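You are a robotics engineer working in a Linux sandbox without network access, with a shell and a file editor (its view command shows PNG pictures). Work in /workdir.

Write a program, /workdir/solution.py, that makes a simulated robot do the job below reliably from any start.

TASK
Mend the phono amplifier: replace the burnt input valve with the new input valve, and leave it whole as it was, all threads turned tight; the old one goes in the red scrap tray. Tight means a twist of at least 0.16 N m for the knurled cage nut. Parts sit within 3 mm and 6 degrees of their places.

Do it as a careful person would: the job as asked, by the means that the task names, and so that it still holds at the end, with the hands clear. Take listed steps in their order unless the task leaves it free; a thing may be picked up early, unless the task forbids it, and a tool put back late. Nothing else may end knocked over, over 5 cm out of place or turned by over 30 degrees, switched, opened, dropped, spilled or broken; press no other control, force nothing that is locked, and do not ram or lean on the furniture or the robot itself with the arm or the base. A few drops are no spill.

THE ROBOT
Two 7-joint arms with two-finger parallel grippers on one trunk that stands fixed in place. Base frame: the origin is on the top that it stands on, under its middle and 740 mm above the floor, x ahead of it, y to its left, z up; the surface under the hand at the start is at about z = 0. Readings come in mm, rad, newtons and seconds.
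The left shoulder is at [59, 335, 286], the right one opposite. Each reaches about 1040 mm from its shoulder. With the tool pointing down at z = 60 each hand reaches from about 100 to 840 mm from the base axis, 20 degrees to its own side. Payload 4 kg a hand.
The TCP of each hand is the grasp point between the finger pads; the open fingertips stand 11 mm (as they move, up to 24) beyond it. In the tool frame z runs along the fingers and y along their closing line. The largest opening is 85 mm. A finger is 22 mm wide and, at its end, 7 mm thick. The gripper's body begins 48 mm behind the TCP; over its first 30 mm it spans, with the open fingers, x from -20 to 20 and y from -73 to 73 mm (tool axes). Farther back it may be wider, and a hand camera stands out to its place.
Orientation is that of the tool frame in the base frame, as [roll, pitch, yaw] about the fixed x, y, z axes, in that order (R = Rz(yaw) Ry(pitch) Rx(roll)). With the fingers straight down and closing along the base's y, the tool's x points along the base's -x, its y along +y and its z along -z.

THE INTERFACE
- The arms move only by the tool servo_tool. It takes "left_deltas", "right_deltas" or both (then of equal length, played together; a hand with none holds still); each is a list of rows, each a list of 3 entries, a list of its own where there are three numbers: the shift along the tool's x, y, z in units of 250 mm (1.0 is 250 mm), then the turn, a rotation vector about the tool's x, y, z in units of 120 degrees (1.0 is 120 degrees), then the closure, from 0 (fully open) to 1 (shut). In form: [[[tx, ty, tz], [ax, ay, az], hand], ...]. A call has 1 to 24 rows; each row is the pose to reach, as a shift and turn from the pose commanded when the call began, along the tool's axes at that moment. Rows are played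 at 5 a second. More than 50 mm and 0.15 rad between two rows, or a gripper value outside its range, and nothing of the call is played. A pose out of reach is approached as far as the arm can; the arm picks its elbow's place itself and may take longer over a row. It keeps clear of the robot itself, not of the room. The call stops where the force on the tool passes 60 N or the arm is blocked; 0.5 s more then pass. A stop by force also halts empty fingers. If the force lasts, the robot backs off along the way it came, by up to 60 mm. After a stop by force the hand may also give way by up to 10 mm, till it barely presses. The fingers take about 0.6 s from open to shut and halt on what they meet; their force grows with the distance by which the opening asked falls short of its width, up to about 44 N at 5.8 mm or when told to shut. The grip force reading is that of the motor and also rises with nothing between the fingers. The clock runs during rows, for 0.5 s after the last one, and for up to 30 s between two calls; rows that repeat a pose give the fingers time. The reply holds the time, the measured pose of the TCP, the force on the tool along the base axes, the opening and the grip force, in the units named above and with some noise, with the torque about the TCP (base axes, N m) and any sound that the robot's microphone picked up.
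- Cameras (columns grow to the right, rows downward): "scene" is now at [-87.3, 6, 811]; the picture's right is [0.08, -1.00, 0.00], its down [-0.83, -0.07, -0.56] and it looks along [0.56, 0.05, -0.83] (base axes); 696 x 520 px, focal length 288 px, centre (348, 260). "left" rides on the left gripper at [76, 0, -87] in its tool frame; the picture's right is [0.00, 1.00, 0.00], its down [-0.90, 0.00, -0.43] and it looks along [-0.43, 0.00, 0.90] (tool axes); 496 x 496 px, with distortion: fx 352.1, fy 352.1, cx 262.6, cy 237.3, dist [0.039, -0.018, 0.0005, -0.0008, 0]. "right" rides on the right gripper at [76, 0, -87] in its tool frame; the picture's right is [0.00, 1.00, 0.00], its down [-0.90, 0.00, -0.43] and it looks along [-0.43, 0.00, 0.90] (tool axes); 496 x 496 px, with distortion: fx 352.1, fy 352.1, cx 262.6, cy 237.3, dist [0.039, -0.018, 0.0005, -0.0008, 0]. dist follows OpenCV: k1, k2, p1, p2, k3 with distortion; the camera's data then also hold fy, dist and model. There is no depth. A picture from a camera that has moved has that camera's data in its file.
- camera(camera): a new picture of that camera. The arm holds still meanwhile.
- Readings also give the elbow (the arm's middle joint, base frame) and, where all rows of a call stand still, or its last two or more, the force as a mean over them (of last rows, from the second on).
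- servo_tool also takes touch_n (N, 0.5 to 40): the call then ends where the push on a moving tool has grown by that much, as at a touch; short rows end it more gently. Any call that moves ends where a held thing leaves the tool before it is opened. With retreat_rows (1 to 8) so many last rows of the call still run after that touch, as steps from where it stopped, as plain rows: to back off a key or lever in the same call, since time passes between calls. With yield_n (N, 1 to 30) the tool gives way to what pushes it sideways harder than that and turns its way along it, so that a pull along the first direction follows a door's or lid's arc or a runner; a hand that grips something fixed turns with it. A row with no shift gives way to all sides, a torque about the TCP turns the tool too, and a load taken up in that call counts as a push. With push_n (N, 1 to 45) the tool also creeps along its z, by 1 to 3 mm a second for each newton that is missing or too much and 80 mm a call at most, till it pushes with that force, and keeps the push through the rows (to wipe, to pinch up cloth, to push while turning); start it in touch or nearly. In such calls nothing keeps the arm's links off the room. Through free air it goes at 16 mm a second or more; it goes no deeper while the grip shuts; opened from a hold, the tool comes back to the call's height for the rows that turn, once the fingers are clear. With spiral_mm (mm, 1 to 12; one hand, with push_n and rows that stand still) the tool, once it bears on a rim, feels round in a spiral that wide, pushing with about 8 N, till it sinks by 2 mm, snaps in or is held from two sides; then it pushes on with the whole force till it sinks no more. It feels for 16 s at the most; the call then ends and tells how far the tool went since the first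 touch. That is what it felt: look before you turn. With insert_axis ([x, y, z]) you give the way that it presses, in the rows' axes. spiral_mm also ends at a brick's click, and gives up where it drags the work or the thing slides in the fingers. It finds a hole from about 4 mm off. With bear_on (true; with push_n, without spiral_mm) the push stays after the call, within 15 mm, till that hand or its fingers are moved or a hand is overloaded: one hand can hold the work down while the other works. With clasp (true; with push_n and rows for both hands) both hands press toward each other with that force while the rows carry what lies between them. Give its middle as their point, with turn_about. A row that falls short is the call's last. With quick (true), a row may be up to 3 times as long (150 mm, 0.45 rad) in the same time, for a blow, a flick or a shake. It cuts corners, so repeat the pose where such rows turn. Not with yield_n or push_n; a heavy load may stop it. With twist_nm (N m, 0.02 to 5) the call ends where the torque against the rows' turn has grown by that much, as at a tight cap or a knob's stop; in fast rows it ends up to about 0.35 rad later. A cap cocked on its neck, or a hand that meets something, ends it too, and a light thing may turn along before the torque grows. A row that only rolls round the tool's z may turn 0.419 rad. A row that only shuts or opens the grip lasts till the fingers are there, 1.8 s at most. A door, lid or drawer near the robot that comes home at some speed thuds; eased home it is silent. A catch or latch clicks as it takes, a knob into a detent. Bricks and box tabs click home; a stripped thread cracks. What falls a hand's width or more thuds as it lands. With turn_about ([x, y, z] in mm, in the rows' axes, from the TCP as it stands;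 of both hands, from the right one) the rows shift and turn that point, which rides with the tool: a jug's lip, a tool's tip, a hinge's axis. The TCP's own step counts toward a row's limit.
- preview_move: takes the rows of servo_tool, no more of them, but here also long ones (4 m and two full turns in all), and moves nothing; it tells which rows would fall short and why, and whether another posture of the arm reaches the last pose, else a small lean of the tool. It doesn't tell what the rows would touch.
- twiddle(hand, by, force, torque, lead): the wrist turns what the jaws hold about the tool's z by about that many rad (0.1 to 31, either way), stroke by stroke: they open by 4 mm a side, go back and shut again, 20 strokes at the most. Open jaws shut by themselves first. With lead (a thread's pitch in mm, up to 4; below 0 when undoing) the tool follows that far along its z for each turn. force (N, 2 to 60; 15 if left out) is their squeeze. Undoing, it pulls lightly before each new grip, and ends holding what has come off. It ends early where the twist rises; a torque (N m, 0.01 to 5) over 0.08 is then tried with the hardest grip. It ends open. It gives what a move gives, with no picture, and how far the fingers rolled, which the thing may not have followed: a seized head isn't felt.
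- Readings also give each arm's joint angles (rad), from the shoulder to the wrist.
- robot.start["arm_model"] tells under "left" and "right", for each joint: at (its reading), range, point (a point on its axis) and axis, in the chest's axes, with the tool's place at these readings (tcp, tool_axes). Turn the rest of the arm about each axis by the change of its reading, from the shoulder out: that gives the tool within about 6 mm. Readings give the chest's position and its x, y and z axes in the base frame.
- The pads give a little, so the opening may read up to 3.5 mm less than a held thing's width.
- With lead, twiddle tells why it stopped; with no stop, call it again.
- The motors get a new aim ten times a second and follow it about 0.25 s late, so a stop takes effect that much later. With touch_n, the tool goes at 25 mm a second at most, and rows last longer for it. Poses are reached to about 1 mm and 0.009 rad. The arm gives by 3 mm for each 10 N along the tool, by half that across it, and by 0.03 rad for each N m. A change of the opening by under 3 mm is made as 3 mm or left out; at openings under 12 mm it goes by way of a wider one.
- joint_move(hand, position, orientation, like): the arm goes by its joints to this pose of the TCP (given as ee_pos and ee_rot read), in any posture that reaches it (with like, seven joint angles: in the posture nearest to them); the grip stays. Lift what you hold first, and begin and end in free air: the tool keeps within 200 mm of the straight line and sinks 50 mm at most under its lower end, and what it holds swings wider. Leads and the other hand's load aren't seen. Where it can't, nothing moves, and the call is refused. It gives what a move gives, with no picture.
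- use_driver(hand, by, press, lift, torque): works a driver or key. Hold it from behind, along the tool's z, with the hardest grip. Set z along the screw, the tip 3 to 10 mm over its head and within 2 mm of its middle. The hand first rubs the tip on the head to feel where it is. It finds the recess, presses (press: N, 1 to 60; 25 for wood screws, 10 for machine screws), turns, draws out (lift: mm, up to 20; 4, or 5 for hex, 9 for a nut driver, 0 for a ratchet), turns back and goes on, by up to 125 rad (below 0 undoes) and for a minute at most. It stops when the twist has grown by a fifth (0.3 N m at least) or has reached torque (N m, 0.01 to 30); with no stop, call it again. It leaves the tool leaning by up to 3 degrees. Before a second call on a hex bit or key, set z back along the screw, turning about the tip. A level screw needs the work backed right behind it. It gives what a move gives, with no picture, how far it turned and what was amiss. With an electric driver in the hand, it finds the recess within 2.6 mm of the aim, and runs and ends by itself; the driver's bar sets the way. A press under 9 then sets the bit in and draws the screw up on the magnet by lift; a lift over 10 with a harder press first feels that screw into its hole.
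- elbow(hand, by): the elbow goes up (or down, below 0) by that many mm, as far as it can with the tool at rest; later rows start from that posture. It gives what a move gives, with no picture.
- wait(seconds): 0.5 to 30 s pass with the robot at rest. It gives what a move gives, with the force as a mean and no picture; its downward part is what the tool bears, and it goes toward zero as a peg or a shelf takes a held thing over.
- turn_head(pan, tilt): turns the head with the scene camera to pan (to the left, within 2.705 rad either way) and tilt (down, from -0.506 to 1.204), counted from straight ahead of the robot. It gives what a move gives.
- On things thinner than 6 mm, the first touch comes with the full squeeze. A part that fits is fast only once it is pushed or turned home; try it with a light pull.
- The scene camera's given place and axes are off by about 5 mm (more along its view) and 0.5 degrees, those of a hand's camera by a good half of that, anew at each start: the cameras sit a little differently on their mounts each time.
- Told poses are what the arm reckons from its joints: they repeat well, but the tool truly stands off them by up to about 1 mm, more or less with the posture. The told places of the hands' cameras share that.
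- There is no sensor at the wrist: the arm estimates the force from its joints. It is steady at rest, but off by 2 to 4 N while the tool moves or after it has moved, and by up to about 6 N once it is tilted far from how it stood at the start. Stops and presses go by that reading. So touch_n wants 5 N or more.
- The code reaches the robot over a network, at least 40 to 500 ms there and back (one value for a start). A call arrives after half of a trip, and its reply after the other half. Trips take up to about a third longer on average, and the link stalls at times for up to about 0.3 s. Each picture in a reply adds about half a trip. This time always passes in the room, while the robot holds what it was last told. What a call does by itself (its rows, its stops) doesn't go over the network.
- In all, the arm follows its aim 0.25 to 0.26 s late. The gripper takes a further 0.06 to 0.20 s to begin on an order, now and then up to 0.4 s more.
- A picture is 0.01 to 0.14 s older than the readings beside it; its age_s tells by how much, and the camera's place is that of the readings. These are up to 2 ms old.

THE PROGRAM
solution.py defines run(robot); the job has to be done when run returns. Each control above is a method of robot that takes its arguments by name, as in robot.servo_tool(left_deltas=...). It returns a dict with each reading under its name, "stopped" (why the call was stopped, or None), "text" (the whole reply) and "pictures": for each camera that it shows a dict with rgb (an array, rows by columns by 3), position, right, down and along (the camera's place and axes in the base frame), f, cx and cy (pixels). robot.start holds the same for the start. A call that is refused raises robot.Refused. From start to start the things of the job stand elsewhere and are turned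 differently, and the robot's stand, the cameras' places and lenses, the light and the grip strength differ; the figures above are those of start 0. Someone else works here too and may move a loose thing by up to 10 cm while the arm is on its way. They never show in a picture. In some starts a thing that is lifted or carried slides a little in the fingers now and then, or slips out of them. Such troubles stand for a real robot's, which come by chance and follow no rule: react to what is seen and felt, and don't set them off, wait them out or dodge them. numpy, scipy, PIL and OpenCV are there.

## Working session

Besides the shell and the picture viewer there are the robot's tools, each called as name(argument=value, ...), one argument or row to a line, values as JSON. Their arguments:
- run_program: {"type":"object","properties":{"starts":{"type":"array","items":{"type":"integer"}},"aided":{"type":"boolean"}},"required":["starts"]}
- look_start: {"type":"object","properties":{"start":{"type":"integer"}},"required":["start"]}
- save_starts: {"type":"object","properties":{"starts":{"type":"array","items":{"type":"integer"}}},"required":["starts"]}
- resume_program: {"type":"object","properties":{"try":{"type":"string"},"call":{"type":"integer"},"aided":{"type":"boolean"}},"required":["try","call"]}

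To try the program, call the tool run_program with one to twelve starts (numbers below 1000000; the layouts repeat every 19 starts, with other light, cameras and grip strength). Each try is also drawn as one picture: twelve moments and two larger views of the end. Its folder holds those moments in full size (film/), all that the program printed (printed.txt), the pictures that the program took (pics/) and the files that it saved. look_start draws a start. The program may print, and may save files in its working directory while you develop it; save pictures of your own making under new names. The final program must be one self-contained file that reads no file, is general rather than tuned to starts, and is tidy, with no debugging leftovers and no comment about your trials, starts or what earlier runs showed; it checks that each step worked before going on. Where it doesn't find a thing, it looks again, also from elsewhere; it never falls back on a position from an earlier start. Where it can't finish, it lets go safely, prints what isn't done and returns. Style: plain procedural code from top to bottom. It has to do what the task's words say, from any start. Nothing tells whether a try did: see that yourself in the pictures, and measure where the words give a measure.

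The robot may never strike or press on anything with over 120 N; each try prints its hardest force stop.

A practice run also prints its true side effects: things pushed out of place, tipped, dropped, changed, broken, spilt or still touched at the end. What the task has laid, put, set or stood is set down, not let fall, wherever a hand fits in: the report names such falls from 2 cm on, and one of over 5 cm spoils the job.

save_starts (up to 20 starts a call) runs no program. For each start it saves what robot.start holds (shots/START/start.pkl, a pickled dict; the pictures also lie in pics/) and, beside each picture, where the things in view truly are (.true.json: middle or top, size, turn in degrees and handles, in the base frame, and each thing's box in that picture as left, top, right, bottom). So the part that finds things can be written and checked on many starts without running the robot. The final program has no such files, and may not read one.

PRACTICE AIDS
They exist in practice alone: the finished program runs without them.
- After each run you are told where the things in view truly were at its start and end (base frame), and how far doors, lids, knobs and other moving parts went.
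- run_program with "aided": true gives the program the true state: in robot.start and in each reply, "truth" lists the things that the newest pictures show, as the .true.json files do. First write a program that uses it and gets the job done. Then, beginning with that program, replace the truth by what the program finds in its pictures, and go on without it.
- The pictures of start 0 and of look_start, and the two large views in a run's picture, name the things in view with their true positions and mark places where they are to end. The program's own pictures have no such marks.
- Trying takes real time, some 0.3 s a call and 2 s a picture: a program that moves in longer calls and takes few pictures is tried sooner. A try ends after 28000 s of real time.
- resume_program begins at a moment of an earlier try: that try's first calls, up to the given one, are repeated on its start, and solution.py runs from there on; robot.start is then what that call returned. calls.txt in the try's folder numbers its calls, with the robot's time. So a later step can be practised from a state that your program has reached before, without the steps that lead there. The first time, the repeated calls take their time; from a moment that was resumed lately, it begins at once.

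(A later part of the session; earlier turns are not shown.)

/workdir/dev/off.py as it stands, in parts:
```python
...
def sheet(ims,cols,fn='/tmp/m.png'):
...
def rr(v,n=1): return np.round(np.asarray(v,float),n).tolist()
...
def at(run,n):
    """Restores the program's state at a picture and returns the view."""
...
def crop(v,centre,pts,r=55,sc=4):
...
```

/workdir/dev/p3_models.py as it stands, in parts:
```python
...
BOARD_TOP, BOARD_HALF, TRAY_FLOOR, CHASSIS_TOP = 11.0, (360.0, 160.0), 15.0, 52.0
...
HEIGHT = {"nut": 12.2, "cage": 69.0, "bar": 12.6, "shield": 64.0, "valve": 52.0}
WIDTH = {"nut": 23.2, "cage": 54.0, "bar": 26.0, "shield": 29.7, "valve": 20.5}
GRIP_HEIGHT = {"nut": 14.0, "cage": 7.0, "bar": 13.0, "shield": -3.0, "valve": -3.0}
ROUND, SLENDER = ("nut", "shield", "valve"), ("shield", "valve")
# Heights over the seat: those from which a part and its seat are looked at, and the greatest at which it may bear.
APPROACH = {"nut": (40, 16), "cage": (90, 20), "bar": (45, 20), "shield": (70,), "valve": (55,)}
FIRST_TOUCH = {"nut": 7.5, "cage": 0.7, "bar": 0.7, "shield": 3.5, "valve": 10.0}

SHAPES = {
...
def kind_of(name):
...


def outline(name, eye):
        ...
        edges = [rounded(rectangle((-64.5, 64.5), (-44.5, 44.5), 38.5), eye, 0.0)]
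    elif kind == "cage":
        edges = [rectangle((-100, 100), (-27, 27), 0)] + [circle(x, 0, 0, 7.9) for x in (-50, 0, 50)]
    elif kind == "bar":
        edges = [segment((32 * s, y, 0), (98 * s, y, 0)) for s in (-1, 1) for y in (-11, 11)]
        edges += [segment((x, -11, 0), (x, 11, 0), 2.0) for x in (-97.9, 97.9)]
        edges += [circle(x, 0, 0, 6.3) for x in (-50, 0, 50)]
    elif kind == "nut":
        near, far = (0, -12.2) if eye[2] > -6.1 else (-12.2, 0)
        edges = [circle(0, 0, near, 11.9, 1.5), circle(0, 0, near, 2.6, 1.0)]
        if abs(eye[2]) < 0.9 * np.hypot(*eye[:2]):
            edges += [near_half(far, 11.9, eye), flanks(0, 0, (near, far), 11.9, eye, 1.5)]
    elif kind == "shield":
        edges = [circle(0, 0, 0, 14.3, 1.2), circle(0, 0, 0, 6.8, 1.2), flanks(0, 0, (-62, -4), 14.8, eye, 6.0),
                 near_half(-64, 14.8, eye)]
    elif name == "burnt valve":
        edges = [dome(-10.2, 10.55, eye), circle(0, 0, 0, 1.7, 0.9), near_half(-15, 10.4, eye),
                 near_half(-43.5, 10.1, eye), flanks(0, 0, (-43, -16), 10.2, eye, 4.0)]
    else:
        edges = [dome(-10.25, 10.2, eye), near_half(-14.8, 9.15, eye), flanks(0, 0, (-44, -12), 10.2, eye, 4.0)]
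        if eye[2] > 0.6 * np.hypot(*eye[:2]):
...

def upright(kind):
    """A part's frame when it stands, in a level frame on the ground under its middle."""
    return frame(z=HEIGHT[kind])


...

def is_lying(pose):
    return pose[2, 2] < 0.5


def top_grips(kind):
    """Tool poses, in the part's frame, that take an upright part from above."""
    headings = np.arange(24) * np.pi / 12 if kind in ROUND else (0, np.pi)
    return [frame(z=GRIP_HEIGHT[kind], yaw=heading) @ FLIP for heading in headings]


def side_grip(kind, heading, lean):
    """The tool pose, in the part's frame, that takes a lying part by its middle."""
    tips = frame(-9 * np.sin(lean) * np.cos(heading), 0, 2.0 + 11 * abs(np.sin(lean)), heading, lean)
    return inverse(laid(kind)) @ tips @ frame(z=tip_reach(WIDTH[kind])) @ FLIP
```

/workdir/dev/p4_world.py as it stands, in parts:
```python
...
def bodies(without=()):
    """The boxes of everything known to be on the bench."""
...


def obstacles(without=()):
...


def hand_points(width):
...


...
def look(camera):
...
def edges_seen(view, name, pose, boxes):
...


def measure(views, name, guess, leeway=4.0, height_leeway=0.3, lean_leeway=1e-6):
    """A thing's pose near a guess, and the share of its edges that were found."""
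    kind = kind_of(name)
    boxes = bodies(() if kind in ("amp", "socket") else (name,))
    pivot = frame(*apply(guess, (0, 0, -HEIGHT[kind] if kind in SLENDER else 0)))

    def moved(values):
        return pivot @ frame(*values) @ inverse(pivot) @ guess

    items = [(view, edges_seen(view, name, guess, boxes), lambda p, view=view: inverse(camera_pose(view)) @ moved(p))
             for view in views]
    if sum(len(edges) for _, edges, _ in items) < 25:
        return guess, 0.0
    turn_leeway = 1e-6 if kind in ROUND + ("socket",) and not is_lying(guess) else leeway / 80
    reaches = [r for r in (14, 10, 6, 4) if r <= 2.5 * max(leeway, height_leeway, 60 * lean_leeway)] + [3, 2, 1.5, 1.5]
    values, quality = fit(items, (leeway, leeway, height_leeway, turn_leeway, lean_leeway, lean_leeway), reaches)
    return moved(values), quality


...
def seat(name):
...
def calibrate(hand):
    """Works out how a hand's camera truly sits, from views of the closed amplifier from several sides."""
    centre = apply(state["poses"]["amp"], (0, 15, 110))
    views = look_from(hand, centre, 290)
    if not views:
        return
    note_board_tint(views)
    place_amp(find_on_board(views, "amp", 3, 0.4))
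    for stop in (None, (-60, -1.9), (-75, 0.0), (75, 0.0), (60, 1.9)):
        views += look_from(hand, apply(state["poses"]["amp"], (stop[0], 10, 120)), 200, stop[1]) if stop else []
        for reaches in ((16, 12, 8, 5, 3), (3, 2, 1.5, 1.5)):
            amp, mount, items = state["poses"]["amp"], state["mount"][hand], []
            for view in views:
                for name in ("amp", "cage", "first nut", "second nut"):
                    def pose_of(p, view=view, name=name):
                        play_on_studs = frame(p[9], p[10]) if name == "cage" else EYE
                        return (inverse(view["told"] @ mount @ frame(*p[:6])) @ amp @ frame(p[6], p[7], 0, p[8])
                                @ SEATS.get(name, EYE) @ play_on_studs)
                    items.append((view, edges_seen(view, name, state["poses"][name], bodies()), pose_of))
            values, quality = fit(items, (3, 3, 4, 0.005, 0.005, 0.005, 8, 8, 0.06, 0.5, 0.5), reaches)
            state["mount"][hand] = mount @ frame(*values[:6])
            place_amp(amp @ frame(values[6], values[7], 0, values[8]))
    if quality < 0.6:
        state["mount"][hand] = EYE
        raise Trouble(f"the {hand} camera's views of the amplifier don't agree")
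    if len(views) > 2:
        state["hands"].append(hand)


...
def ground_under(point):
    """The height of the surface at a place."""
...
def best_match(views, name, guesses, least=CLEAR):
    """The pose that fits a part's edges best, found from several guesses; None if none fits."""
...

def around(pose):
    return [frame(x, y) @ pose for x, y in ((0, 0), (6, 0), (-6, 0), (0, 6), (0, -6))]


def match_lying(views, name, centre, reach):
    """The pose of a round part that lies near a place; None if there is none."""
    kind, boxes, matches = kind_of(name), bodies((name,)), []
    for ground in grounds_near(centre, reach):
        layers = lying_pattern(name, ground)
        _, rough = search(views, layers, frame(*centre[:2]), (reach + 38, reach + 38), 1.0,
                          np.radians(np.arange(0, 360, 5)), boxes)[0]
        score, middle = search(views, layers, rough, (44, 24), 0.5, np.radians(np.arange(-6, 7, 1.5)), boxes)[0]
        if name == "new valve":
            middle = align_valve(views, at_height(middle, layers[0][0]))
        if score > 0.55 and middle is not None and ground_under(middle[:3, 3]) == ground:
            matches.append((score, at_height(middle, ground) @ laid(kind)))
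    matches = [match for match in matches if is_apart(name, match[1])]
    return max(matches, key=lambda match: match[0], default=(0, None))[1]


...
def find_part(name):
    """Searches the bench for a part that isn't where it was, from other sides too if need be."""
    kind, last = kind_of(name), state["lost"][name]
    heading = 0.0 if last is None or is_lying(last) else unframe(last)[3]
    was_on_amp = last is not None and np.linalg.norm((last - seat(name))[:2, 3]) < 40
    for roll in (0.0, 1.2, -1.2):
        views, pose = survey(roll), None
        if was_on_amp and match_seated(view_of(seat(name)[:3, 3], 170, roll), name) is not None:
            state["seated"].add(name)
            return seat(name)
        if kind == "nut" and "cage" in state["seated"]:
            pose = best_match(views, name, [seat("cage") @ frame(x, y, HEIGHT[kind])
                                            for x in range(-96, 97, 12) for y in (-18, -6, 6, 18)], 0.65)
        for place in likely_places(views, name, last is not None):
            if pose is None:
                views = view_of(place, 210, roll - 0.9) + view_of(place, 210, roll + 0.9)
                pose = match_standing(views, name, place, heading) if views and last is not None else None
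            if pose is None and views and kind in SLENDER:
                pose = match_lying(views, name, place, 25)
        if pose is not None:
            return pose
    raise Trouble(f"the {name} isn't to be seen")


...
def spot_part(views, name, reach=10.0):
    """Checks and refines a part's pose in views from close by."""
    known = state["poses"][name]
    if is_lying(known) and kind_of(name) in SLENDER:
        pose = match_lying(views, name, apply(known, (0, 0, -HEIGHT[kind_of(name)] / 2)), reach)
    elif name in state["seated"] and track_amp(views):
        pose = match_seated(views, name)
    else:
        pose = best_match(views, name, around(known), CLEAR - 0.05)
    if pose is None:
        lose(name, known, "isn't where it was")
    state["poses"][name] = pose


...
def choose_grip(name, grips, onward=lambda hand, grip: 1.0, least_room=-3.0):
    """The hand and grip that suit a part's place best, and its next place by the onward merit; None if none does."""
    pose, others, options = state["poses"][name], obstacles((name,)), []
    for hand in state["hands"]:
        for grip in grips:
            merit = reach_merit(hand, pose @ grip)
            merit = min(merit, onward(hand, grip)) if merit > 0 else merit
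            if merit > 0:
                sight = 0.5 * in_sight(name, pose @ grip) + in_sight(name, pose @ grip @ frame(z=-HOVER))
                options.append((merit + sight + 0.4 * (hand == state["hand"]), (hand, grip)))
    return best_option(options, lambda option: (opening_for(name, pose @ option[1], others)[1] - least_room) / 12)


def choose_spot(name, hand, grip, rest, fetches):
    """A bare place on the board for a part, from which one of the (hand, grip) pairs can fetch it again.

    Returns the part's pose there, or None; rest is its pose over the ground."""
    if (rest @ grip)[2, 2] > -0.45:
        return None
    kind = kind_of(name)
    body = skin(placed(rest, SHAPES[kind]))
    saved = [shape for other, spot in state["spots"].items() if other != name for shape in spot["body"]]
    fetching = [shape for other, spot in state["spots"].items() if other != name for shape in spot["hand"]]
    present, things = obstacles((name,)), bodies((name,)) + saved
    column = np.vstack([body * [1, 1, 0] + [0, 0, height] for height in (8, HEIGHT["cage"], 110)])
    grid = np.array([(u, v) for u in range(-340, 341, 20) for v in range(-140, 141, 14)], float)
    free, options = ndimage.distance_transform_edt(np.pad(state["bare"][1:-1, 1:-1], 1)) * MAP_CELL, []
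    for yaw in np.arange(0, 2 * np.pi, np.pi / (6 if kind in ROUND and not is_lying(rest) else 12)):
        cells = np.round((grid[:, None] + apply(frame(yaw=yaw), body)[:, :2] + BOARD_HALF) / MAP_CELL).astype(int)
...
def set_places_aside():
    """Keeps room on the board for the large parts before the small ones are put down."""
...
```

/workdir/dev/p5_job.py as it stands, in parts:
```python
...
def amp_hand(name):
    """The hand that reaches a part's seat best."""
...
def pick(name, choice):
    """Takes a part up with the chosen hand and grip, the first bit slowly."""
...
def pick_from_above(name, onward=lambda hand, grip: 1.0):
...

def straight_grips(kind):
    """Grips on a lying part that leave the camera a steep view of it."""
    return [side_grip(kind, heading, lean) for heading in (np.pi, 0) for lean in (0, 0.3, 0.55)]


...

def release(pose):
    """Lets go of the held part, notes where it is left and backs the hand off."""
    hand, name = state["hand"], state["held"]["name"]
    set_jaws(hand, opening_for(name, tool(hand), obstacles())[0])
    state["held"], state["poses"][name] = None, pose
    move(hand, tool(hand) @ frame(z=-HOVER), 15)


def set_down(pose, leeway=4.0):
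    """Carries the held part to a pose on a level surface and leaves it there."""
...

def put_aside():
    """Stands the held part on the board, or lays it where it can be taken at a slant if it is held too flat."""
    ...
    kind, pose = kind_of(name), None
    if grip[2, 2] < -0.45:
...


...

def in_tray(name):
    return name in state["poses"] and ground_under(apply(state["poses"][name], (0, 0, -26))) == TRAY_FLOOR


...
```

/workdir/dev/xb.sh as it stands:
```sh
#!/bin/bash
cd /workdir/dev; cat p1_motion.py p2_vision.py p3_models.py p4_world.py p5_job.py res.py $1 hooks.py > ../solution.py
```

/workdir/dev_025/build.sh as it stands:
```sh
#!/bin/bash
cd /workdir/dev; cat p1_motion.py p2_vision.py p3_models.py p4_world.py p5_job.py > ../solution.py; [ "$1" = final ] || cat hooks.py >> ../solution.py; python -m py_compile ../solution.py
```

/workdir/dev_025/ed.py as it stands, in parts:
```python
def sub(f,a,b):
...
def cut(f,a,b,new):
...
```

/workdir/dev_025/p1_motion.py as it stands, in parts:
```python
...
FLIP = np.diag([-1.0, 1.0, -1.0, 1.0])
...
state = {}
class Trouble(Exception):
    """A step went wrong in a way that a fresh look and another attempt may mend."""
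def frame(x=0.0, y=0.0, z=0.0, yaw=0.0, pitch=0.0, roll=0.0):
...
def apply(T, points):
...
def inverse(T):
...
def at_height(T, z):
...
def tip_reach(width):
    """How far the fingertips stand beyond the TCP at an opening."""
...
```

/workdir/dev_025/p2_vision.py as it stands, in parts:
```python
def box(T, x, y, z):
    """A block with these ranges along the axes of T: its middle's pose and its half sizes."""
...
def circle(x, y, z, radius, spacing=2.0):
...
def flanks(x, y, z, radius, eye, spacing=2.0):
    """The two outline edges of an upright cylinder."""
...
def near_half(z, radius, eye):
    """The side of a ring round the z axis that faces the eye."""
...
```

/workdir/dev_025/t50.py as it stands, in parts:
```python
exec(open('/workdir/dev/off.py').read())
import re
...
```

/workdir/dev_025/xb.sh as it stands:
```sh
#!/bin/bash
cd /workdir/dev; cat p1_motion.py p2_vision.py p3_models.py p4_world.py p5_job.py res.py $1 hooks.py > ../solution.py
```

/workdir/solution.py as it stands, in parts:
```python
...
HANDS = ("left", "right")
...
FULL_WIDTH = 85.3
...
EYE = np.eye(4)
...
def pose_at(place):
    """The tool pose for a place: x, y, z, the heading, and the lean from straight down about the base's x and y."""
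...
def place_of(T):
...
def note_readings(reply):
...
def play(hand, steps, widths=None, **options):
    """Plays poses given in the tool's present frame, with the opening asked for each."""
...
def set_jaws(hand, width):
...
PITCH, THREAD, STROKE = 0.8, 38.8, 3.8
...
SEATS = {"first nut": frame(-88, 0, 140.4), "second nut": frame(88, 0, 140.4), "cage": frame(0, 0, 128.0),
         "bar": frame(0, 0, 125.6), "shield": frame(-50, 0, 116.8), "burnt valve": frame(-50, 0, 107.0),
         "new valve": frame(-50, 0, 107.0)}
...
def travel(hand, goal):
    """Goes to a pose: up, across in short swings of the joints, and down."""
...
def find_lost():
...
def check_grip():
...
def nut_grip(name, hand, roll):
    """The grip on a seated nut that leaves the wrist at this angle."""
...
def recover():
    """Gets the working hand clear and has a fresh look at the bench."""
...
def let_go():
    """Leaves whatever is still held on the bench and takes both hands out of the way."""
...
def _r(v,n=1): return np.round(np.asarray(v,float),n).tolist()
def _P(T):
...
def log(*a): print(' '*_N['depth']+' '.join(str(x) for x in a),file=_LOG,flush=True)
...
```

View /tmp/m.png

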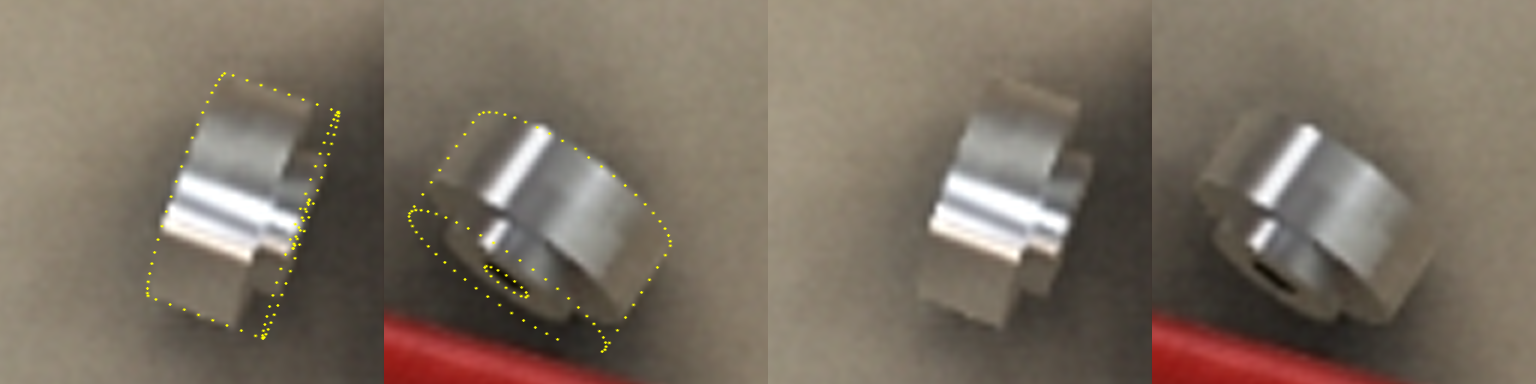

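```bash
cd /workdir/dev; cat > /tmp/e.py <<'E'
from ed import *
cut('p3_models.py','''        near, far = (0, -12.2)''','''    elif kind == "shield"''','''        slope = (eye[2] + 5) / np.hypot(*eye[:2])
        edges = [circle(0, 0, 0, 11.9, 1.5), circle(0, 0, 0, 2.6, 1.0)] * int(slope > 0.2)
        edges += [circle(0, 0, -9, 11.9, 1.5), circle(0, 0, -12, 7, 1.0), circle(0, 0, -12, 2.6, 1.0)] * int(slope < -0.2)
        edges += [near_half(0, 11.9, eye), near_half(-9, 11.9, eye), near_half(-12, 7, eye),
                  flanks(0, 0, (-9, 0), 11.9, eye)] * int(abs(slope) < 0.7)
''')
cut('p3_models.py','def upright(kind)','def is_lying','''def resting(kind, tilt=0.0):
    """A part's frame, tilted with its foot toward x, in a level frame on the ground under its middle."""
    height = (HEIGHT[kind] * abs(np.cos(tilt)) + WIDTH[kind] * np.sin(tilt)) / 2
    return frame(z=height, pitch=-tilt) @ frame(z=HEIGHT[kind] / 2)


''')
cut('p3_models.py','def side_grip',None,'''def side_grip(kind, heading, lean, tilt=LYING):
    """The tool pose, in the part's frame, that takes a fallen part by its middle."""
    tips = frame(-9 * np.sin(lean) * np.cos(heading), -9 * np.sin(lean) * np.sin(heading), 2 + 11 * np.sin(lean),
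                 heading, lean)
    return inverse(resting(kind, tilt)) @ tips @ frame(z=tip_reach(WIDTH[kind])) @ FLIP


''')
sub('p3_models.py','ROUND, SLENDER =','LYING, UPSIDE_DOWN = np.pi / 2, np.pi\nROUND, SLENDER =')
import re
for f in ('p4_world.py','p5_job.py'):
    s=open(f).read()
    s=re.sub(r'\bupright\((\w+)\)',r'resting(\1)',s); s=re.sub(r'\blaid\(([\w"]+)\)',r'resting(\1, LYING)',s)
    open(f,'w').write(s)
E
PYTHONPATH=. python /tmp/e.py; grep -n "resting" p*.py | cut -c1-170
cat > /tmp/t72.py <<'E'
exec(open('/workdir/dev/off.py').read())
run='022_start49'; name='second nut'
vs=[at(run,n) for n in (214,218)]
R=[]
for turn in np.arange(0,2*np.pi,0.25):
    g=frame(476.6,213,11,turn)@resting('nut',LYING); p,q=measure(vs,name,measure(vs,name,g,4.5)[0],1.5); R.append((q,p)); print('%.1f:%.2f'%(turn,q),end=' ')
p=max(R,key=lambda r:r[0])[1]; print(rr(apply(p,(0,0,-6.1))),rr(p[:3,2],2),[measure([v],name,p,1.5)[1] for v in vs])
ims=[crop(v,p[:3,3],apply(p,edges_seen(v,name,p,bodies())[:,:3]),32,6) for v in vs]+[crop(v,p[:3,3],np.zeros((1,3)),32,6) for v in vs]
sheet(ims,4)
E
python /tmp/t72.py
```

```text
p3_models.py:119:def resting(kind, tilt=0.0):
p3_models.py:139:    return inverse(resting(kind, tilt)) @ tips @ frame(z=tip_reach(WIDTH[kind])) @ FLIP
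p4_world.py:356:            matches.append((score, at_height(middle, ground) @ resting(kind, LYING)))
p4_world.py:369:        guesses += around(at_height(pose, ground) @ resting(kind))
p4_world.py:371:            guesses += [at_height(pose, ground) @ frame(yaw=turn) @ resting(kind, LYING) for turn in np.arange(0, np.pi, 0.2)]
p4_world.py:580:                choose_spot(name, *choice, resting(name), [choice])
p5_job.py:148:        pose = choose_spot(name, hand, grip, resting(kind), fetches)
p5_job.py:151:            pose = choose_spot(name, hand, grip, resting(kind, LYING), [(other, next_grip) for other in state["hands"]])
p5_job.py:200:    state["poses"][name] = choice[1] @ frame(yaw=np.pi) @ resting("valve", LYING)
0.0:0.38 0.2:0.31 0.5:0.31 0.8:0.34 1.0:0.66 1.2:0.65 1.5:0.64 1.8:0.32 2.0:0.30 2.2:0.31 2.5:0.29 2.8:0.31 3.0:0.36 3.2:0.29 3.5:0.31 3.8:0.28 4.0:0.37 4.2:0.54 4.5:0.53 4.8:0.34 5.0:0.30 5.2:0.28 5.5:0.29 5.8:0.37 6.0:0.40 6.2:0.39 [477.1, 215.3, 23.1] [-0.34, -0.94, 0.0] [0.7891646916830117, 0.6420930206648989]
```

View /tmp/m.png

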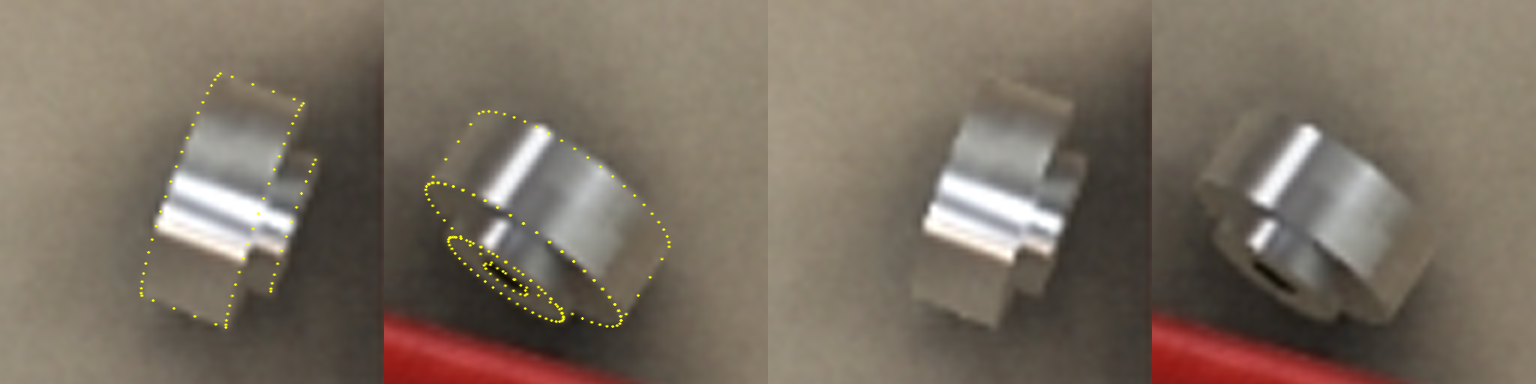

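```bash
cd /workdir/dev; cat > /tmp/e.py <<'E'
from ed import *
cut('p4_world.py','def around(pose)','def match_lying','''def around(kind, pose):
    """Guesses near a pose; for a nut also with its other face foremost."""
    poses = [pose] + [pose @ frame(z=-HEIGHT[kind], roll=np.pi)] * (kind == "nut")
    return [frame(x, y) @ guess for x, y in ((0, 0), (6, 0), (-6, 0), (0, 6), (0, -6)) for guess in poses]


''')
sub('p4_world.py','around(known)','around(kind_of(name), known)')
sub('p4_world.py','''        guesses += around(at_height(pose, ground) @ resting(kind))
        if kind == "nut":
            guesses += [at_height(pose, ground) @ frame(yaw=turn) @ resting(kind, LYING) for turn in np.arange(0, np.pi, 0.2)]
''','''        guesses += around(kind, at_height(pose, ground) @ resting(kind))
        if kind == "nut":
            guesses += [at_height(pose, ground) @ frame(yaw=turn) @ resting(kind, LYING) for turn in np.arange(0, 6.2, 0.25)]
''')
sub('p4_world.py','''            pose = best_match(views, name, [seat("cage") @ frame(x, y, HEIGHT[kind])
                                            for x in range(-96, 97, 12) for y in (-18, -6, 6, 18)], 0.65)
''','''            pose = best_match(views, name, [seat("cage") @ frame(x, y) @ resting(kind, tilt) for x in range(-96, 97, 12)
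                                            for y in (-18, -6, 6, 18) for tilt in (0, UPSIDE_DOWN)], 0.6)
''')
sub('p4_world.py','''    turn_leeway = 1e-6 if kind in ROUND + ("socket",) and not is_lying(guess) else leeway / 80
''','''    turn_leeway = 1e-6 if kind in ROUND + ("socket",) and tilt_of(guess) != LYING else leeway / 80
''')
sub('p4_world.py','''    pose, others, options = state["poses"][name], obstacles((name,)), []
''','''    pose, others, options = state["poses"][name], obstacles((name,)), []
    if kind_of(name) == "nut" and ground_under(pose[:3, 3]) == 0:
        others = others + [box(state["board"], (-360, 360), (-160, 160), (0, BOARD_TOP))]
''')
sub('p4_world.py','''    if (rest @ grip)[2, 2] > -0.45:
        return None
    kind = kind_of(name)
''','''    kind = kind_of(name)
    if (rest @ grip)[2, 2] > -0.45 or apply(rest @ grip, hand_points(WIDTH[kind] + 16))[:, 2].min() < -2:
        return None
''')
cut('p3_models.py','def is_lying','def top_grips','''def tilt_of(pose):
    return LYING * round(np.arccos(np.clip(pose[2, 2], -1, 1)) / LYING)


''')
sub('p3_models.py','''FIRST_TOUCH =''','''# The tilts at which a part may be let go on the board; a nut settles on its foot or on its rim from them.
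TILTS = {"nut": (0, 0.7, 1.72, UPSIDE_DOWN), "cage": (0,), "bar": (0,), "shield": (0, LYING), "valve": (0, LYING)}
FIRST_TOUCH =''')
sub('p3_models.py','''TILTS = {"nut": (0, 0.7, 1.72, UPSIDE_DOWN), "cage": (0,), "bar": (0,), "shield": (0, LYING), "valve": (0, LYING)}
FIRST_TOUCH = {"nut": 7.5, "cage": 0.7, "bar": 0.7, "shield": 3.5, "valve": 10.0}
''','''TILTS = {"nut": (0, 0.7, 1.72, UPSIDE_DOWN), "cage": (0,), "bar": (0,), "shield": (0, LYING), "valve": (0, LYING)}
''')
sub('p3_models.py','''# The tilts at''','''FIRST_TOUCH = {"nut": 7.5, "cage": 0.7, "bar": 0.7, "shield": 3.5, "valve": 10.0}
# The tilts at''')
cut('p5_job.py','def straight_grips','def release','''def straight_grips(kind, tilt=LYING):
    """Grips on a fallen part that leave the camera a steep view of it."""
    headings = (np.pi, 0) if tilt == LYING else np.arange(12) * np.pi / 6
    return [side_grip(kind, heading, lean, tilt) for heading in headings for lean in (0, 0.3, 0.55)]


def slanted_grips(kind, tilt=LYING):
    """Grips on a fallen part that still lean little enough when it is a quarter turn nearer to upright."""
    headings = (np.pi,) if tilt == LYING else np.arange(12) * np.pi / 6
    return [side_grip(kind, heading, lean, tilt) for heading in headings for lean in (0.8, 0.9)[tilt > LYING:]]


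''')
cut('p5_job.py','def put_aside','def in_tray','''def fetches_after(name, tilt):
    """Lists of (hand, grip) pairs to take the held part up again from a tilt, the best list first."""
    kind, grip = kind_of(name), state["held"]["grip"]
    if tilt:
        return [[(hand, grips(kind, tilt)[0]) for hand in state["hands"]] for grips in (slanted_grips, straight_grips)]
    if kind == "valve" or (kind in ROUND and grip[2, 2] > -0.98):
        return [[(amp_hand(name), other) for other in top_grips(kind)[::6]]]
    return [[(state["hand"], grip)]]


def put_aside():
    """Puts the held part on the board, as nearly upright as its grip allows, where it can be taken again."""
    hand, name, grip = state["hand"], state["held"]["name"], state["held"]["grip"]
    kind = kind_of(name)
    if grip[2, 2] < -0.45:
        set_places_aside()
    for tilt in TILTS[kind]:
        rest = resting(kind, tilt) @ frame(yaw=-np.arctan2(-grip[1, 2], -grip[0, 2]) if tilt else 0)
        settle = inverse(rest) @ resting(kind, tilt_of(rest))
        for fetches in fetches_after(name, tilt_of(rest)):
            pose = choose_spot(name, hand, grip, rest, [(other, settle @ next_grip) for other, next_grip in fetches])
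            if pose is not None:
                set_down(pose)
                state["poses"][name] = pose @ settle
                spot_part([look(hand)], name)
                return
    raise Trouble(f"there is no room for the {name}")


def stand_up(name):
    """Sees to it that a part stands, ready to be taken from above."""
    kind = kind_of(name)
    for _ in range(6):
        if state["held"]:
            put_aside()
        tilt = tilt_of(state["poses"][name])
        if not tilt and (kind != "nut" or name in state["seated"] or choose_grip(name, top_grips(kind), least_room=0)):
            return
        pick(name, choose_grip(name, slanted_grips(kind, tilt) if tilt else [], least_room=3) or choose_grip(
            name, straight_grips(kind, tilt), lambda _, grip: max(-grip[2, 0], 0.3) * (1 - abs(grip[2, 2]) / 2)))
    raise Trouble(f"the {name} can't be stood up")


def remove(name):
    stand_up(name)
    if name in state["seated"] or ground_under(state["poses"][name][:3, 3]) != BOARD_TOP:
        pick_from_above(name)
        stand_up(name)


''')
import re
for f in ('p4_world.py','p5_job.py'):
    s=open(f).read(); s=s.replace('is_lying(','tilt_of('); open(f,'w').write(s)
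E
PYTHONPATH=. python /tmp/e.py; grep -n "tilt_of\|is_lying" p*.py hooks.py | cut -c1-190
```

```text
p3_models.py:127:def tilt_of(pose):
p4_world.py:144:    turn_leeway = 1e-6 if kind in ROUND + ("socket",) and tilt_of(guess) != LYING else leeway / 80
p4_world.py:406:    heading = 0.0 if last is None or tilt_of(last) else unframe(last)[3]
p4_world.py:445:    if tilt_of(known) and kind_of(name) in SLENDER:
p4_world.py:548:    for yaw in np.arange(0, 2 * np.pi, np.pi / (6 if kind in ROUND and not tilt_of(rest) else 12)):
p5_job.py:38:    in_hand = inverse(tool(hand)) @ (pose if tilt_of(pose) else state["poses"][name])
p5_job.py:39:    if gap(tool(hand), goal)[0] > 4 or gap(state["poses"][name], pose)[0] > (12 if tilt_of(pose) else 5):
p5_job.py:161:        settle = inverse(rest) @ resting(kind, tilt_of(rest))
p5_job.py:162:        for fetches in fetches_after(name, tilt_of(rest)):
p5_job.py:178:        tilt = tilt_of(state["poses"][name])
p5_job.py:202:        pick(name, choose_grip(name, (straight_grips if tilt_of(state["poses"][name]) else top_grips)("valve")))
plan.py:31:    OUT.append('%s:%s%.1f/%.0f'%(name[:3],h[0].upper(),reach_merit(h,P@g),opening_for(name,P@g,obstacles((name,)))[1])+('~%.0f'%np.degrees(np.arccos(-(P@g)[2,2])) if is_lying(P) e
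plan.py:34:    OUT[-1]+='>%.1f'%reach_merit(state['hand'],pose@state['held']['grip'])+('L' if is_lying(pose) else ''); state['poses'][state['held']['name']]=pose; state['held']=None
```

```bash
cd /workdir/dev; sed -i 's/is_lying/tilt_of/g' plan.py
cat > /tmp/f1.py <<'E'
def nut_truth():
    look('scene'); 
    return [(t['centre'],t['tilt']) for t in state['reading'].get('truth',[]) if 'nut' in t['name'] and 'centre' in t]
def steps_of(f,*a,n=5):
    state['attempt']=0
    while state['attempt']<n:
        try:
            if state['attempt'] and f is not get_bearings: recover()
            if f is not get_bearings: find_lost()
            f(*a); return True
        except (Trouble,state['robot'].Refused) as t:
            log('@@ trouble',t); state['attempt']+=1
    return False
def run(robot):
    state.clear()
    state.update({"robot": robot, "reading": {}, "tool": {}, "asked": {hand: FULL_WIDTH for hand in HANDS},
                  "mount": {camera: EYE for camera in HANDS + ("scene",)}, "board tint": {}, "skins": {},
                  "hands": [], "hand": "left", "held": None, "snapped": False, "attempt": 0,
                  "surroundings": [box(EYE, (-900, 1200), (-900, 900), (0, 300))],
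                  "poses": {}, "spots": {}, "shunned": [], "lost": {"new valve": None},
                  "seated": set(SEATS) - {"new valve"}, "turns": {"first nut": THREAD, "second nut": THREAD}})
    note_readings(robot.start)
    rng=np.random.default_rng(int(abs(robot.start['left_ee_pos'][0]*10))+SEED)
    steps_of(get_bearings); steps_of(lambda: None)
    names=['first nut','second nut'][::rng.choice([1,-1])]
    for k in range(NDROP):
        name=names[0]
        if not steps_of(pick_from_above,name): log('@@ nopick'); break
        h=state['hand']; g=state['held']['grip']
        set_places_aside(); spot=choose_spot(name,h,g,resting('nut'),[(h,g)])
        f=max(0,rng.uniform(-0.25,0.9)); p=seat(name)[:2,3]*(1-f)+spot[:2,3]*f+rng.normal(0,2,2)
        head=place_of(nut_grip(name,h,0))[3]
        T=pose_at(np.array([*p,rng.uniform(180,200),head,0,0]))
        try:
            travel(h,T)
            D=frame(*rng.normal(0,8,2),0)
            play(h,[EYE,D,D,D],[state['asked'][h],32,32,32]); set_jaws(h,0); check_grip()
        except Trouble: pass
        t0=state['reading']['clock']; tr=nut_truth()
        log('@@ drop',name,'f%.2f'%f,[(_r(apply(inverse(state['board']),c),0),_r(apply(inverse(state['poses']['amp']),c)[:2],0),ti) for c,ti in tr])
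        state['attempt']=1
        def go():
            remove(name)
        try: recover()
        except Trouble: pass
        ok=steps_of(go,n=NTRY)
        tr=nut_truth()
        log('@@ result',ok,'attempts',state['attempt'],'t%.0f'%(state['reading']['clock']-t0),[(_r(c,0),ti) for c,ti in tr],_P(state['poses'][name]) if name in state['poses'] else None)
        if not ok:
            state['lost'].pop(name,None); names.pop(0)
            if state['held'] or not names: break
    let_go()
SEED,NDROP,NTRY=0,4,3
E
./xb.sh /tmp/f1.py; python -m py_compile ../solution.py; python plan.py 0 3 2>&1 | tail -4 | cut -c1-300
```

```text
  File "/workdir/dev/plan.py", line 26, in setup
    c,y=valve or t['new input valve']; state['poses']['new valve']=frame(*c[:2],ground_under(c),y+np.pi/2)@laid('valve')
                                                                                                           ^^^^
NameError: name 'laid' is not defined
```

```bash
cd /workdir/dev; sed -i "s/laid('valve')/resting('valve',LYING)/" plan.py; timeout 500 python plan.py 0 3 14 15 2>&1 | tail -5 | cut -c1-330
```

```text
0 2 new:L1.0/1~0>0.6L new:R0.9/11~46>0.7 fir:R0.9/4>1.0 sec:R0.8/4>0.9 cag:R1.0/21>1.0 bar:R1.0/10>1.0 shi:R1.0/10>1.0 bur:R1.0/10>1.0 new:R1.0/24=1.0 shi:R1.0/11=1.0 bar:R1.0/12=1.0 cag:R1.0/24=1.0 sec:R0.9/10=0.8 fir:R1.0/12=0.9 12s
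3 2 new:L1.0/5~0>1.0L new:L0.5/11~46>0.9 fir:L0.5/4>0.8 sec:L0.9/4>1.0 cag:L1.0/21>1.0 bar:L1.0/10>1.0 shi:L1.0/12>0.8 bur:L1.0/17>1.0 new:L1.0/27=1.0 shi:L0.8/26=1.0 bar:L1.0/12=1.0 cag:L1.0/13=1.0 sec:L1.0/12=0.9 fir:L0.8/12=0.5 13s
14 2 new:R1.0/0~0>0.5L new:L0.7/11~46>1.0 fir:L0.9/4>1.0 sec:L0.7/4>1.0 cag:L1.0/21>1.0 bar:L1.0/10>1.0 shi:L1.0/10>0.6 bur:L1.0/10>1.0 new:L1.0/14=1.0 shi:L0.6/34=0.9 bar:L1.0/12=1.0 cag:L1.0/27=1.0 sec:L1.0/12=0.7 fir:L1.0/4=0.9 14s
15 2 new:R0.9/4~17>1.0L new:L1.0/11~0>1.0L new:R0.8/11~46>1.0 fir:R0.9/4>0.6 sec:R0.9/4>0.4 cag:R1.0/21>0.9 bar:R1.0/10>1.0 shi:R1.0/10>0.9 bur:R1.0/10>1.0 new:R1.0/19=1.0 shi:R0.9/23=1.0 bar:R1.0/12=1.0 cag:R0.9/18=1.0 sec:R0.4/12=0.9 fir:R1.0/12=0.9 17s
```

run_program(
  starts=[38,41,42,47,48,55],
  aided=true,
)

```text
start 38: the program ran to its end; ended at 689 s after 364 calls; force stops 0; side effects: none; picture: runs/026_start38/film.png
truly, at the start (base frame, mm): phono amplifier chassis middle [448.0, -60.0, 74.0], turned 63.0 degrees; valve retainer bar middle [468.0, -70.0, 119.0], turned 63.0 degrees; valve cage middle [468.0, -70.0, 93.0], turned 63.0 degrees; output valve middle [468.0, -70.0, 87.0], turned 63.0 degrees; output valve middle [491.0, -26.0, 87.0], turned 63.0 degrees; new input valve middle [574.0, 61.0, 21.0], turned 63.0 degrees; valve shield middle [445.0, -115.0, 85.0], turned 63.0 degrees; knurled cage nut middle [427.0, -148.0, 134.0], turned 63.0 degrees; knurled cage nut middle [508.0, 8.0, 134.0], turned 63.0 degrees; burnt input valve middle [445.0, -115.0, 81.0], turned 63.0 degrees; red scrap tray top [606.0, 166.0, 15.0], turned 44.0 degrees; phono amplifier leaflet middle [296.0, 240.0, 133.0], turned 44.0 degrees; beige work board middle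 [429.0, -25.0, 10.0], turned 44.0 degrees
truly, at the end (base frame, mm): phono amplifier chassis middle [448.0, -60.0, 74.0], turned 63.0 degrees; valve cage middle [467.0, -70.0, 93.0], turned 63.0 degrees; output valve middle [468.0, -70.0, 87.0], turned 63.0 degrees; output valve middle [491.0, -26.0, 87.0], turned 63.0 degrees; new input valve middle [574.0, 61.0, 21.0], turned 63.0 degrees; valve shield middle [445.0, -115.0, 85.0], turned 63.0 degrees; knurled cage nut middle [427.0, -148.0, 134.0], turned 63.0 degrees; knurled cage nut middle [475.0, 67.0, 17.0], turned -100.0 degrees; red scrap tray top [606.0, 166.0, 15.0], turned 44.0 degrees; postal scale middle [113.0, 792.0, 139.0], turned 135.0 degrees; cd mailer middle [14.0, 580.0, 138.0], turned 135.0 degrees

start 41: the program ran to its end; ended at 529 s after 296 calls; force stops 0; side effects: none; picture: runs/026_start41/film.png
truly, at the start (base frame, mm): phono amplifier chassis middle [526.0, 35.0, 74.0], turned 89.0 degrees; valve retainer bar middle [548.0, 35.0, 119.0], turned 89.0 degrees; valve cage middle [548.0, 35.0, 93.0], turned 89.0 degrees; output valve middle [548.0, 35.0, 87.0], turned 89.0 degrees; output valve middle [549.0, 85.0, 87.0], turned 89.0 degrees; new input valve middle [570.0, 198.0, 21.0], turned -60.0 degrees; valve shield middle [547.0, -15.0, 85.0], turned 89.0 degrees; knurled cage nut middle [546.0, -53.0, 134.0], turned 89.0 degrees; knurled cage nut middle [549.0, 123.0, 134.0], turned 89.0 degrees; red scrap tray top [515.0, 346.0, 15.0], turned 90.0 degrees; phono amplifier leaflet middle [219.0, -6.0, 133.0], turned 88.0 degrees; scrap tray middle [515.0, 346.0, 25.0], turned 90.0 degrees; beige work board middle [530.0, 86.0, 10.0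], turned 90.0 degrees
truly, at the end (base frame, mm): phono amplifier chassis middle [526.0, 35.0, 74.0], turned 89.0 degrees; valve cage middle [548.0, 35.0, 93.0], turned 89.0 degrees; output valve middle [548.0, 35.0, 87.0], turned 89.0 degrees; output valve middle [549.0, 85.0, 87.0], turned 89.0 degrees; new input valve middle [570.0, 198.0, 21.0], turned -60.0 degrees; valve shield middle [547.0, -15.0, 85.0], turned 89.0 degrees; knurled cage nut middle [432.0, -192.0, 17.0], turned 171.0 degrees; knurled cage nut middle [549.0, 123.0, 134.0], turned 89.0 degrees; red scrap tray top [515.0, 346.0, 15.0], turned 90.0 degrees; synth lead middle [279.0, 625.0, 3.0]; synth lead middle [279.0, 543.0, 3.0]; synth lead plug middle [387.0, 564.0, 7.0], turned 90.0 degrees; synth lead plug middle [387.0, 646.0, 7.0], turned 90.0 degrees; band t-shirt middle [252.0, -407.0, 39.0], its own corners (two of the hem, then the upper outer ends) [[189.0, -433.0, 1.0], [239.0, -386.0, 1.0], [351.0, -423.0, 1.0], [272.0, -448.0, 1.0]], the middle of its top edge [270.0, -427.0, 73.0], 15% lying open; synth lead plug middle [433.0, 608.0, 7.0], turned 90.0 degrees; synth lead plug middle [433.0, 526.0, 7.0], turned 90.0 degrees

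start 42: the program ran to its end; ended at 1898 s after 553 calls; force stops 0; side effects: none; picture: runs/026_start42/film.png
truly, at the start (base frame, mm): phono amplifier chassis middle [458.0, -110.0, 74.0], turned 165.0 degrees; valve retainer bar middle [464.0, -89.0, 119.0], turned 165.0 degrees; valve cage middle [464.0, -89.0, 93.0], turned 165.0 degrees; output valve middle [464.0, -89.0, 87.0], turned 165.0 degrees; output valve middle [416.0, -77.0, 87.0], turned 165.0 degrees; new input valve middle [544.0, 15.0, 21.0], turned 42.0 degrees; valve shield middle [512.0, -102.0, 85.0], turned 165.0 degrees; knurled cage nut middle [549.0, -111.0, 134.0], turned 165.0 degrees; knurled cage nut middle [379.0, -67.0, 134.0], turned 165.0 degrees; red scrap tray top [220.0, 158.0, 15.0], turned 134.0 degrees; beige work board middle [413.0, -17.0, 10.0], turned 134.0 degrees; phono amplifier leaflet middle [186.0, -207.0, 133.0], turned 131.0 degrees; scrap tray middle [220.0, 158.0, 25.0], turned 134.0 degrees; band t-shirt middle [537.0, -534.0, 39.0], its own corners (two of the hem, then the upper outer ends) [[511.0, -597.0, 1.0], [513.0, -528.0, 1.0], [618.0, -475.0, 1.0], [580.0, -549.0, 1.0]], the middle of its top edge [564.0, -535.0, 73.0], 15% lying open
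truly, at the end (base frame, mm): phono amplifier chassis middle [458.0, -111.0, 74.0], turned 166.0 degrees; valve retainer bar middle [464.0, -89.0, 119.0], turned 166.0 degrees; valve cage middle [464.0, -89.0, 94.0], turned 166.0 degrees; output valve middle [415.0, -77.0, 87.0], turned 166.0 degrees; new input valve middle [544.0, 15.0, 21.0], turned 42.0 degrees; knurled cage nut middle [378.0, -68.0, 139.0], turned -152.0 degrees; red scrap tray top [220.0, 158.0, 15.0], turned 135.0 degrees; band t-shirt middle [537.0, -534.0, 39.0], its own corners (two of the hem, then the upper outer ends) [[511.0, -597.0, 1.0], [513.0, -528.0, 1.0], [618.0, -475.0, 1.0], [580.0, -549.0, 1.0]], the middle of its top edge [564.0, -535.0, 73.0], 15% lying open

start 47: the program ran to its end; ended at 464 s after 255 calls; force stops 0; side effects: none; picture: runs/026_start47/film.png
truly, at the start (base frame, mm): phono amplifier chassis middle [565.0, 1.0, 74.0], turned 73.0 degrees; valve retainer bar middle [587.0, -6.0, 119.0], turned 73.0 degrees; valve cage middle [587.0, -6.0, 93.0], turned 73.0 degrees; output valve middle [586.0, -6.0, 87.0], turned 73.0 degrees; output valve middle [601.0, 42.0, 87.0], turned 73.0 degrees; new input valve middle [597.0, 330.0, 21.0], turned 88.0 degrees; valve shield middle [572.0, -54.0, 85.0], turned 73.0 degrees; knurled cage nut middle [561.0, -90.0, 134.0], turned 73.0 degrees; knurled cage nut middle [612.0, 78.0, 134.0], turned 73.0 degrees; red scrap tray top [499.0, 320.0, 15.0], turned 92.0 degrees; scrap tray middle [499.0, 320.0, 25.0], turned 92.0 degrees; beige work board middle [521.0, 60.0, 10.0], turned 92.0 degrees; phono amplifier leaflet middle [203.0, -10.0, 133.0], turned 90.0 degrees
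truly, at the end (base frame, mm): phono amplifier chassis middle [565.0, 1.0, 74.0], turned 73.0 degrees; valve cage middle [587.0, -6.0, 93.0], turned 73.0 degrees; output valve middle [601.0, 42.0, 87.0], turned 73.0 degrees; new input valve middle [597.0, 330.0, 21.0], turned 88.0 degrees; valve shield middle [572.0, -54.0, 85.0], turned 73.0 degrees; knurled cage nut middle [525.0, -145.0, 17.0], turned -39.0 degrees; knurled cage nut middle [612.0, 78.0, 134.0], turned 73.0 degrees; red scrap tray top [499.0, 320.0, 15.0], turned 92.0 degrees; synth lead middle [279.0, 625.0, 3.0]; synth lead middle [279.0, 543.0, 3.0]; synth lead plug middle [387.0, 564.0, 7.0], turned 90.0 degrees; synth lead plug middle [387.0, 646.0, 7.0], turned 90.0 degrees; band t-shirt middle [252.0, -407.0, 39.0], its own corners (two of the hem, then the upper outer ends) [[189.0, -433.0, 1.0], [240.0, -386.0, 1.0], [351.0, -423.0, 1.0], [272.0, -448.0, 1.0]], the middle of its top edge [270.0, -427.0, 73.0], 15% lying open; synth lead plug middle [433.0, 608.0, 7.0], turned 90.0 degrees; synth lead plug middle [433.0, 526.0, 7.0], turned 90.0 degrees

start 48: the program ran to its end; ended at 1364 s after 459 calls; force stops 0; side effects: none; picture: runs/026_start48/film.png
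truly, at the start (base frame, mm): phono amplifier chassis middle [424.0, -26.0, 74.0], turned 156.0 degrees; valve retainer bar middle [433.0, -6.0, 119.0], turned 156.0 degrees; valve cage middle [433.0, -6.0, 93.0], turned 156.0 degrees; output valve middle [432.0, -6.0, 87.0], turned 156.0 degrees; output valve middle [387.0, 15.0, 87.0], turned 156.0 degrees; new input valve middle [356.0, 216.0, 21.0], turned 156.0 degrees; valve shield middle [478.0, -26.0, 85.0], turned 156.0 degrees; knurled cage nut middle [513.0, -41.0, 134.0], turned 156.0 degrees; knurled cage nut middle [352.0, 30.0, 134.0], turned 156.0 degrees; red scrap tray top [164.0, 179.0, 15.0], turned 136.0 degrees; phono amplifier leaflet middle [224.0, -252.0, 133.0], turned 135.0 degrees; beige work board middle [363.0, 10.0, 10.0], turned 136.0 degrees; scrap tray middle [164.0, 179.0, 25.0], turned 136.0 degrees
truly, at the end (base frame, mm): phono amplifier chassis middle [424.0, -26.0, 74.0], turned 156.0 degrees; valve retainer bar middle [433.0, -6.0, 119.0], turned 156.0 degrees; valve cage middle [433.0, -6.0, 94.0], turned 156.0 degrees; output valve middle [432.0, -6.0, 87.0], turned 156.0 degrees; output valve middle [387.0, 14.0, 87.0], turned 156.0 degrees; new input valve middle [356.0, 216.0, 21.0], turned 156.0 degrees; valve shield middle [478.0, -26.0, 85.0], turned 156.0 degrees; knurled cage nut middle [565.0, -64.0, 19.0], turned 111.0 degrees; knurled cage nut middle [493.0, -230.0, 17.0], turned -127.0 degrees; burnt input valve middle [478.0, -26.0, 81.0], turned 156.0 degrees; red scrap tray top [165.0, 179.0, 15.0], turned 136.0 degrees; band t-shirt middle [537.0, -534.0, 39.0], its own corners (two of the hem, then the upper outer ends) [[511.0, -597.0, 1.0],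 [513.0, -528.0, 1.0], [618.0, -475.0, 1.0], [580.0, -549.0, 1.0]], the middle of its top edge [564.0, -535.0, 73.0], 15% lying open

start 55: the program ran to its end; ended at 1546 s after 390 calls; force stops 0; side effects: none; picture: runs/026_start55/film.png
truly, at the start (base frame, mm): phono amplifier chassis middle [461.0, -64.0, 74.0], turned 55.0 degrees; valve retainer bar middle [479.0, -76.0, 119.0], turned 55.0 degrees; valve cage middle [479.0, -76.0, 93.0], turned 55.0 degrees; output valve middle [479.0, -76.0, 87.0], turned 55.0 degrees; output valve middle [507.0, -35.0, 87.0], turned 55.0 degrees; new input valve middle [629.0, 89.0, 21.0], turned 89.0 degrees; valve shield middle [451.0, -117.0, 85.0], turned 55.0 degrees; knurled cage nut middle [429.0, -148.0, 134.0], turned 55.0 degrees; knurled cage nut middle [529.0, -4.0, 134.0], turned 55.0 degrees; red scrap tray top [596.0, 172.0, 15.0], turned 47.0 degrees; phono amplifier leaflet middle [229.0, 243.0, 133.0], turned 42.0 degrees; beige work board middle [429.0, -27.0, 10.0], turned 47.0 degrees
truly, at the end (base frame, mm): phono amplifier chassis middle [461.0, -64.0, 74.0], turned 56.0 degrees; valve retainer bar middle [479.0, -76.0, 119.0], turned 56.0 degrees; valve cage middle [479.0, -76.0, 94.0], turned 56.0 degrees; output valve middle [479.0, -76.0, 87.0], turned 56.0 degrees; output valve middle [507.0, -35.0, 87.0], turned 56.0 degrees; new input valve middle [629.0, 89.0, 21.0], turned 89.0 degrees; valve shield middle [451.0, -117.0, 85.0], turned 56.0 degrees; knurled cage nut middle [469.0, -21.0, 59.0], turned -52.0 degrees; knurled cage nut middle [529.0, 27.0, 22.0], turned 171.0 degrees; red scrap tray top [596.0, 172.0, 15.0], turned 47.0 degrees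; postal scale middle [113.0, 792.0, 139.0], turned 135.0 degrees; cd mailer middle [14.0, 580.0, 138.0], turned 135.0 degrees
```

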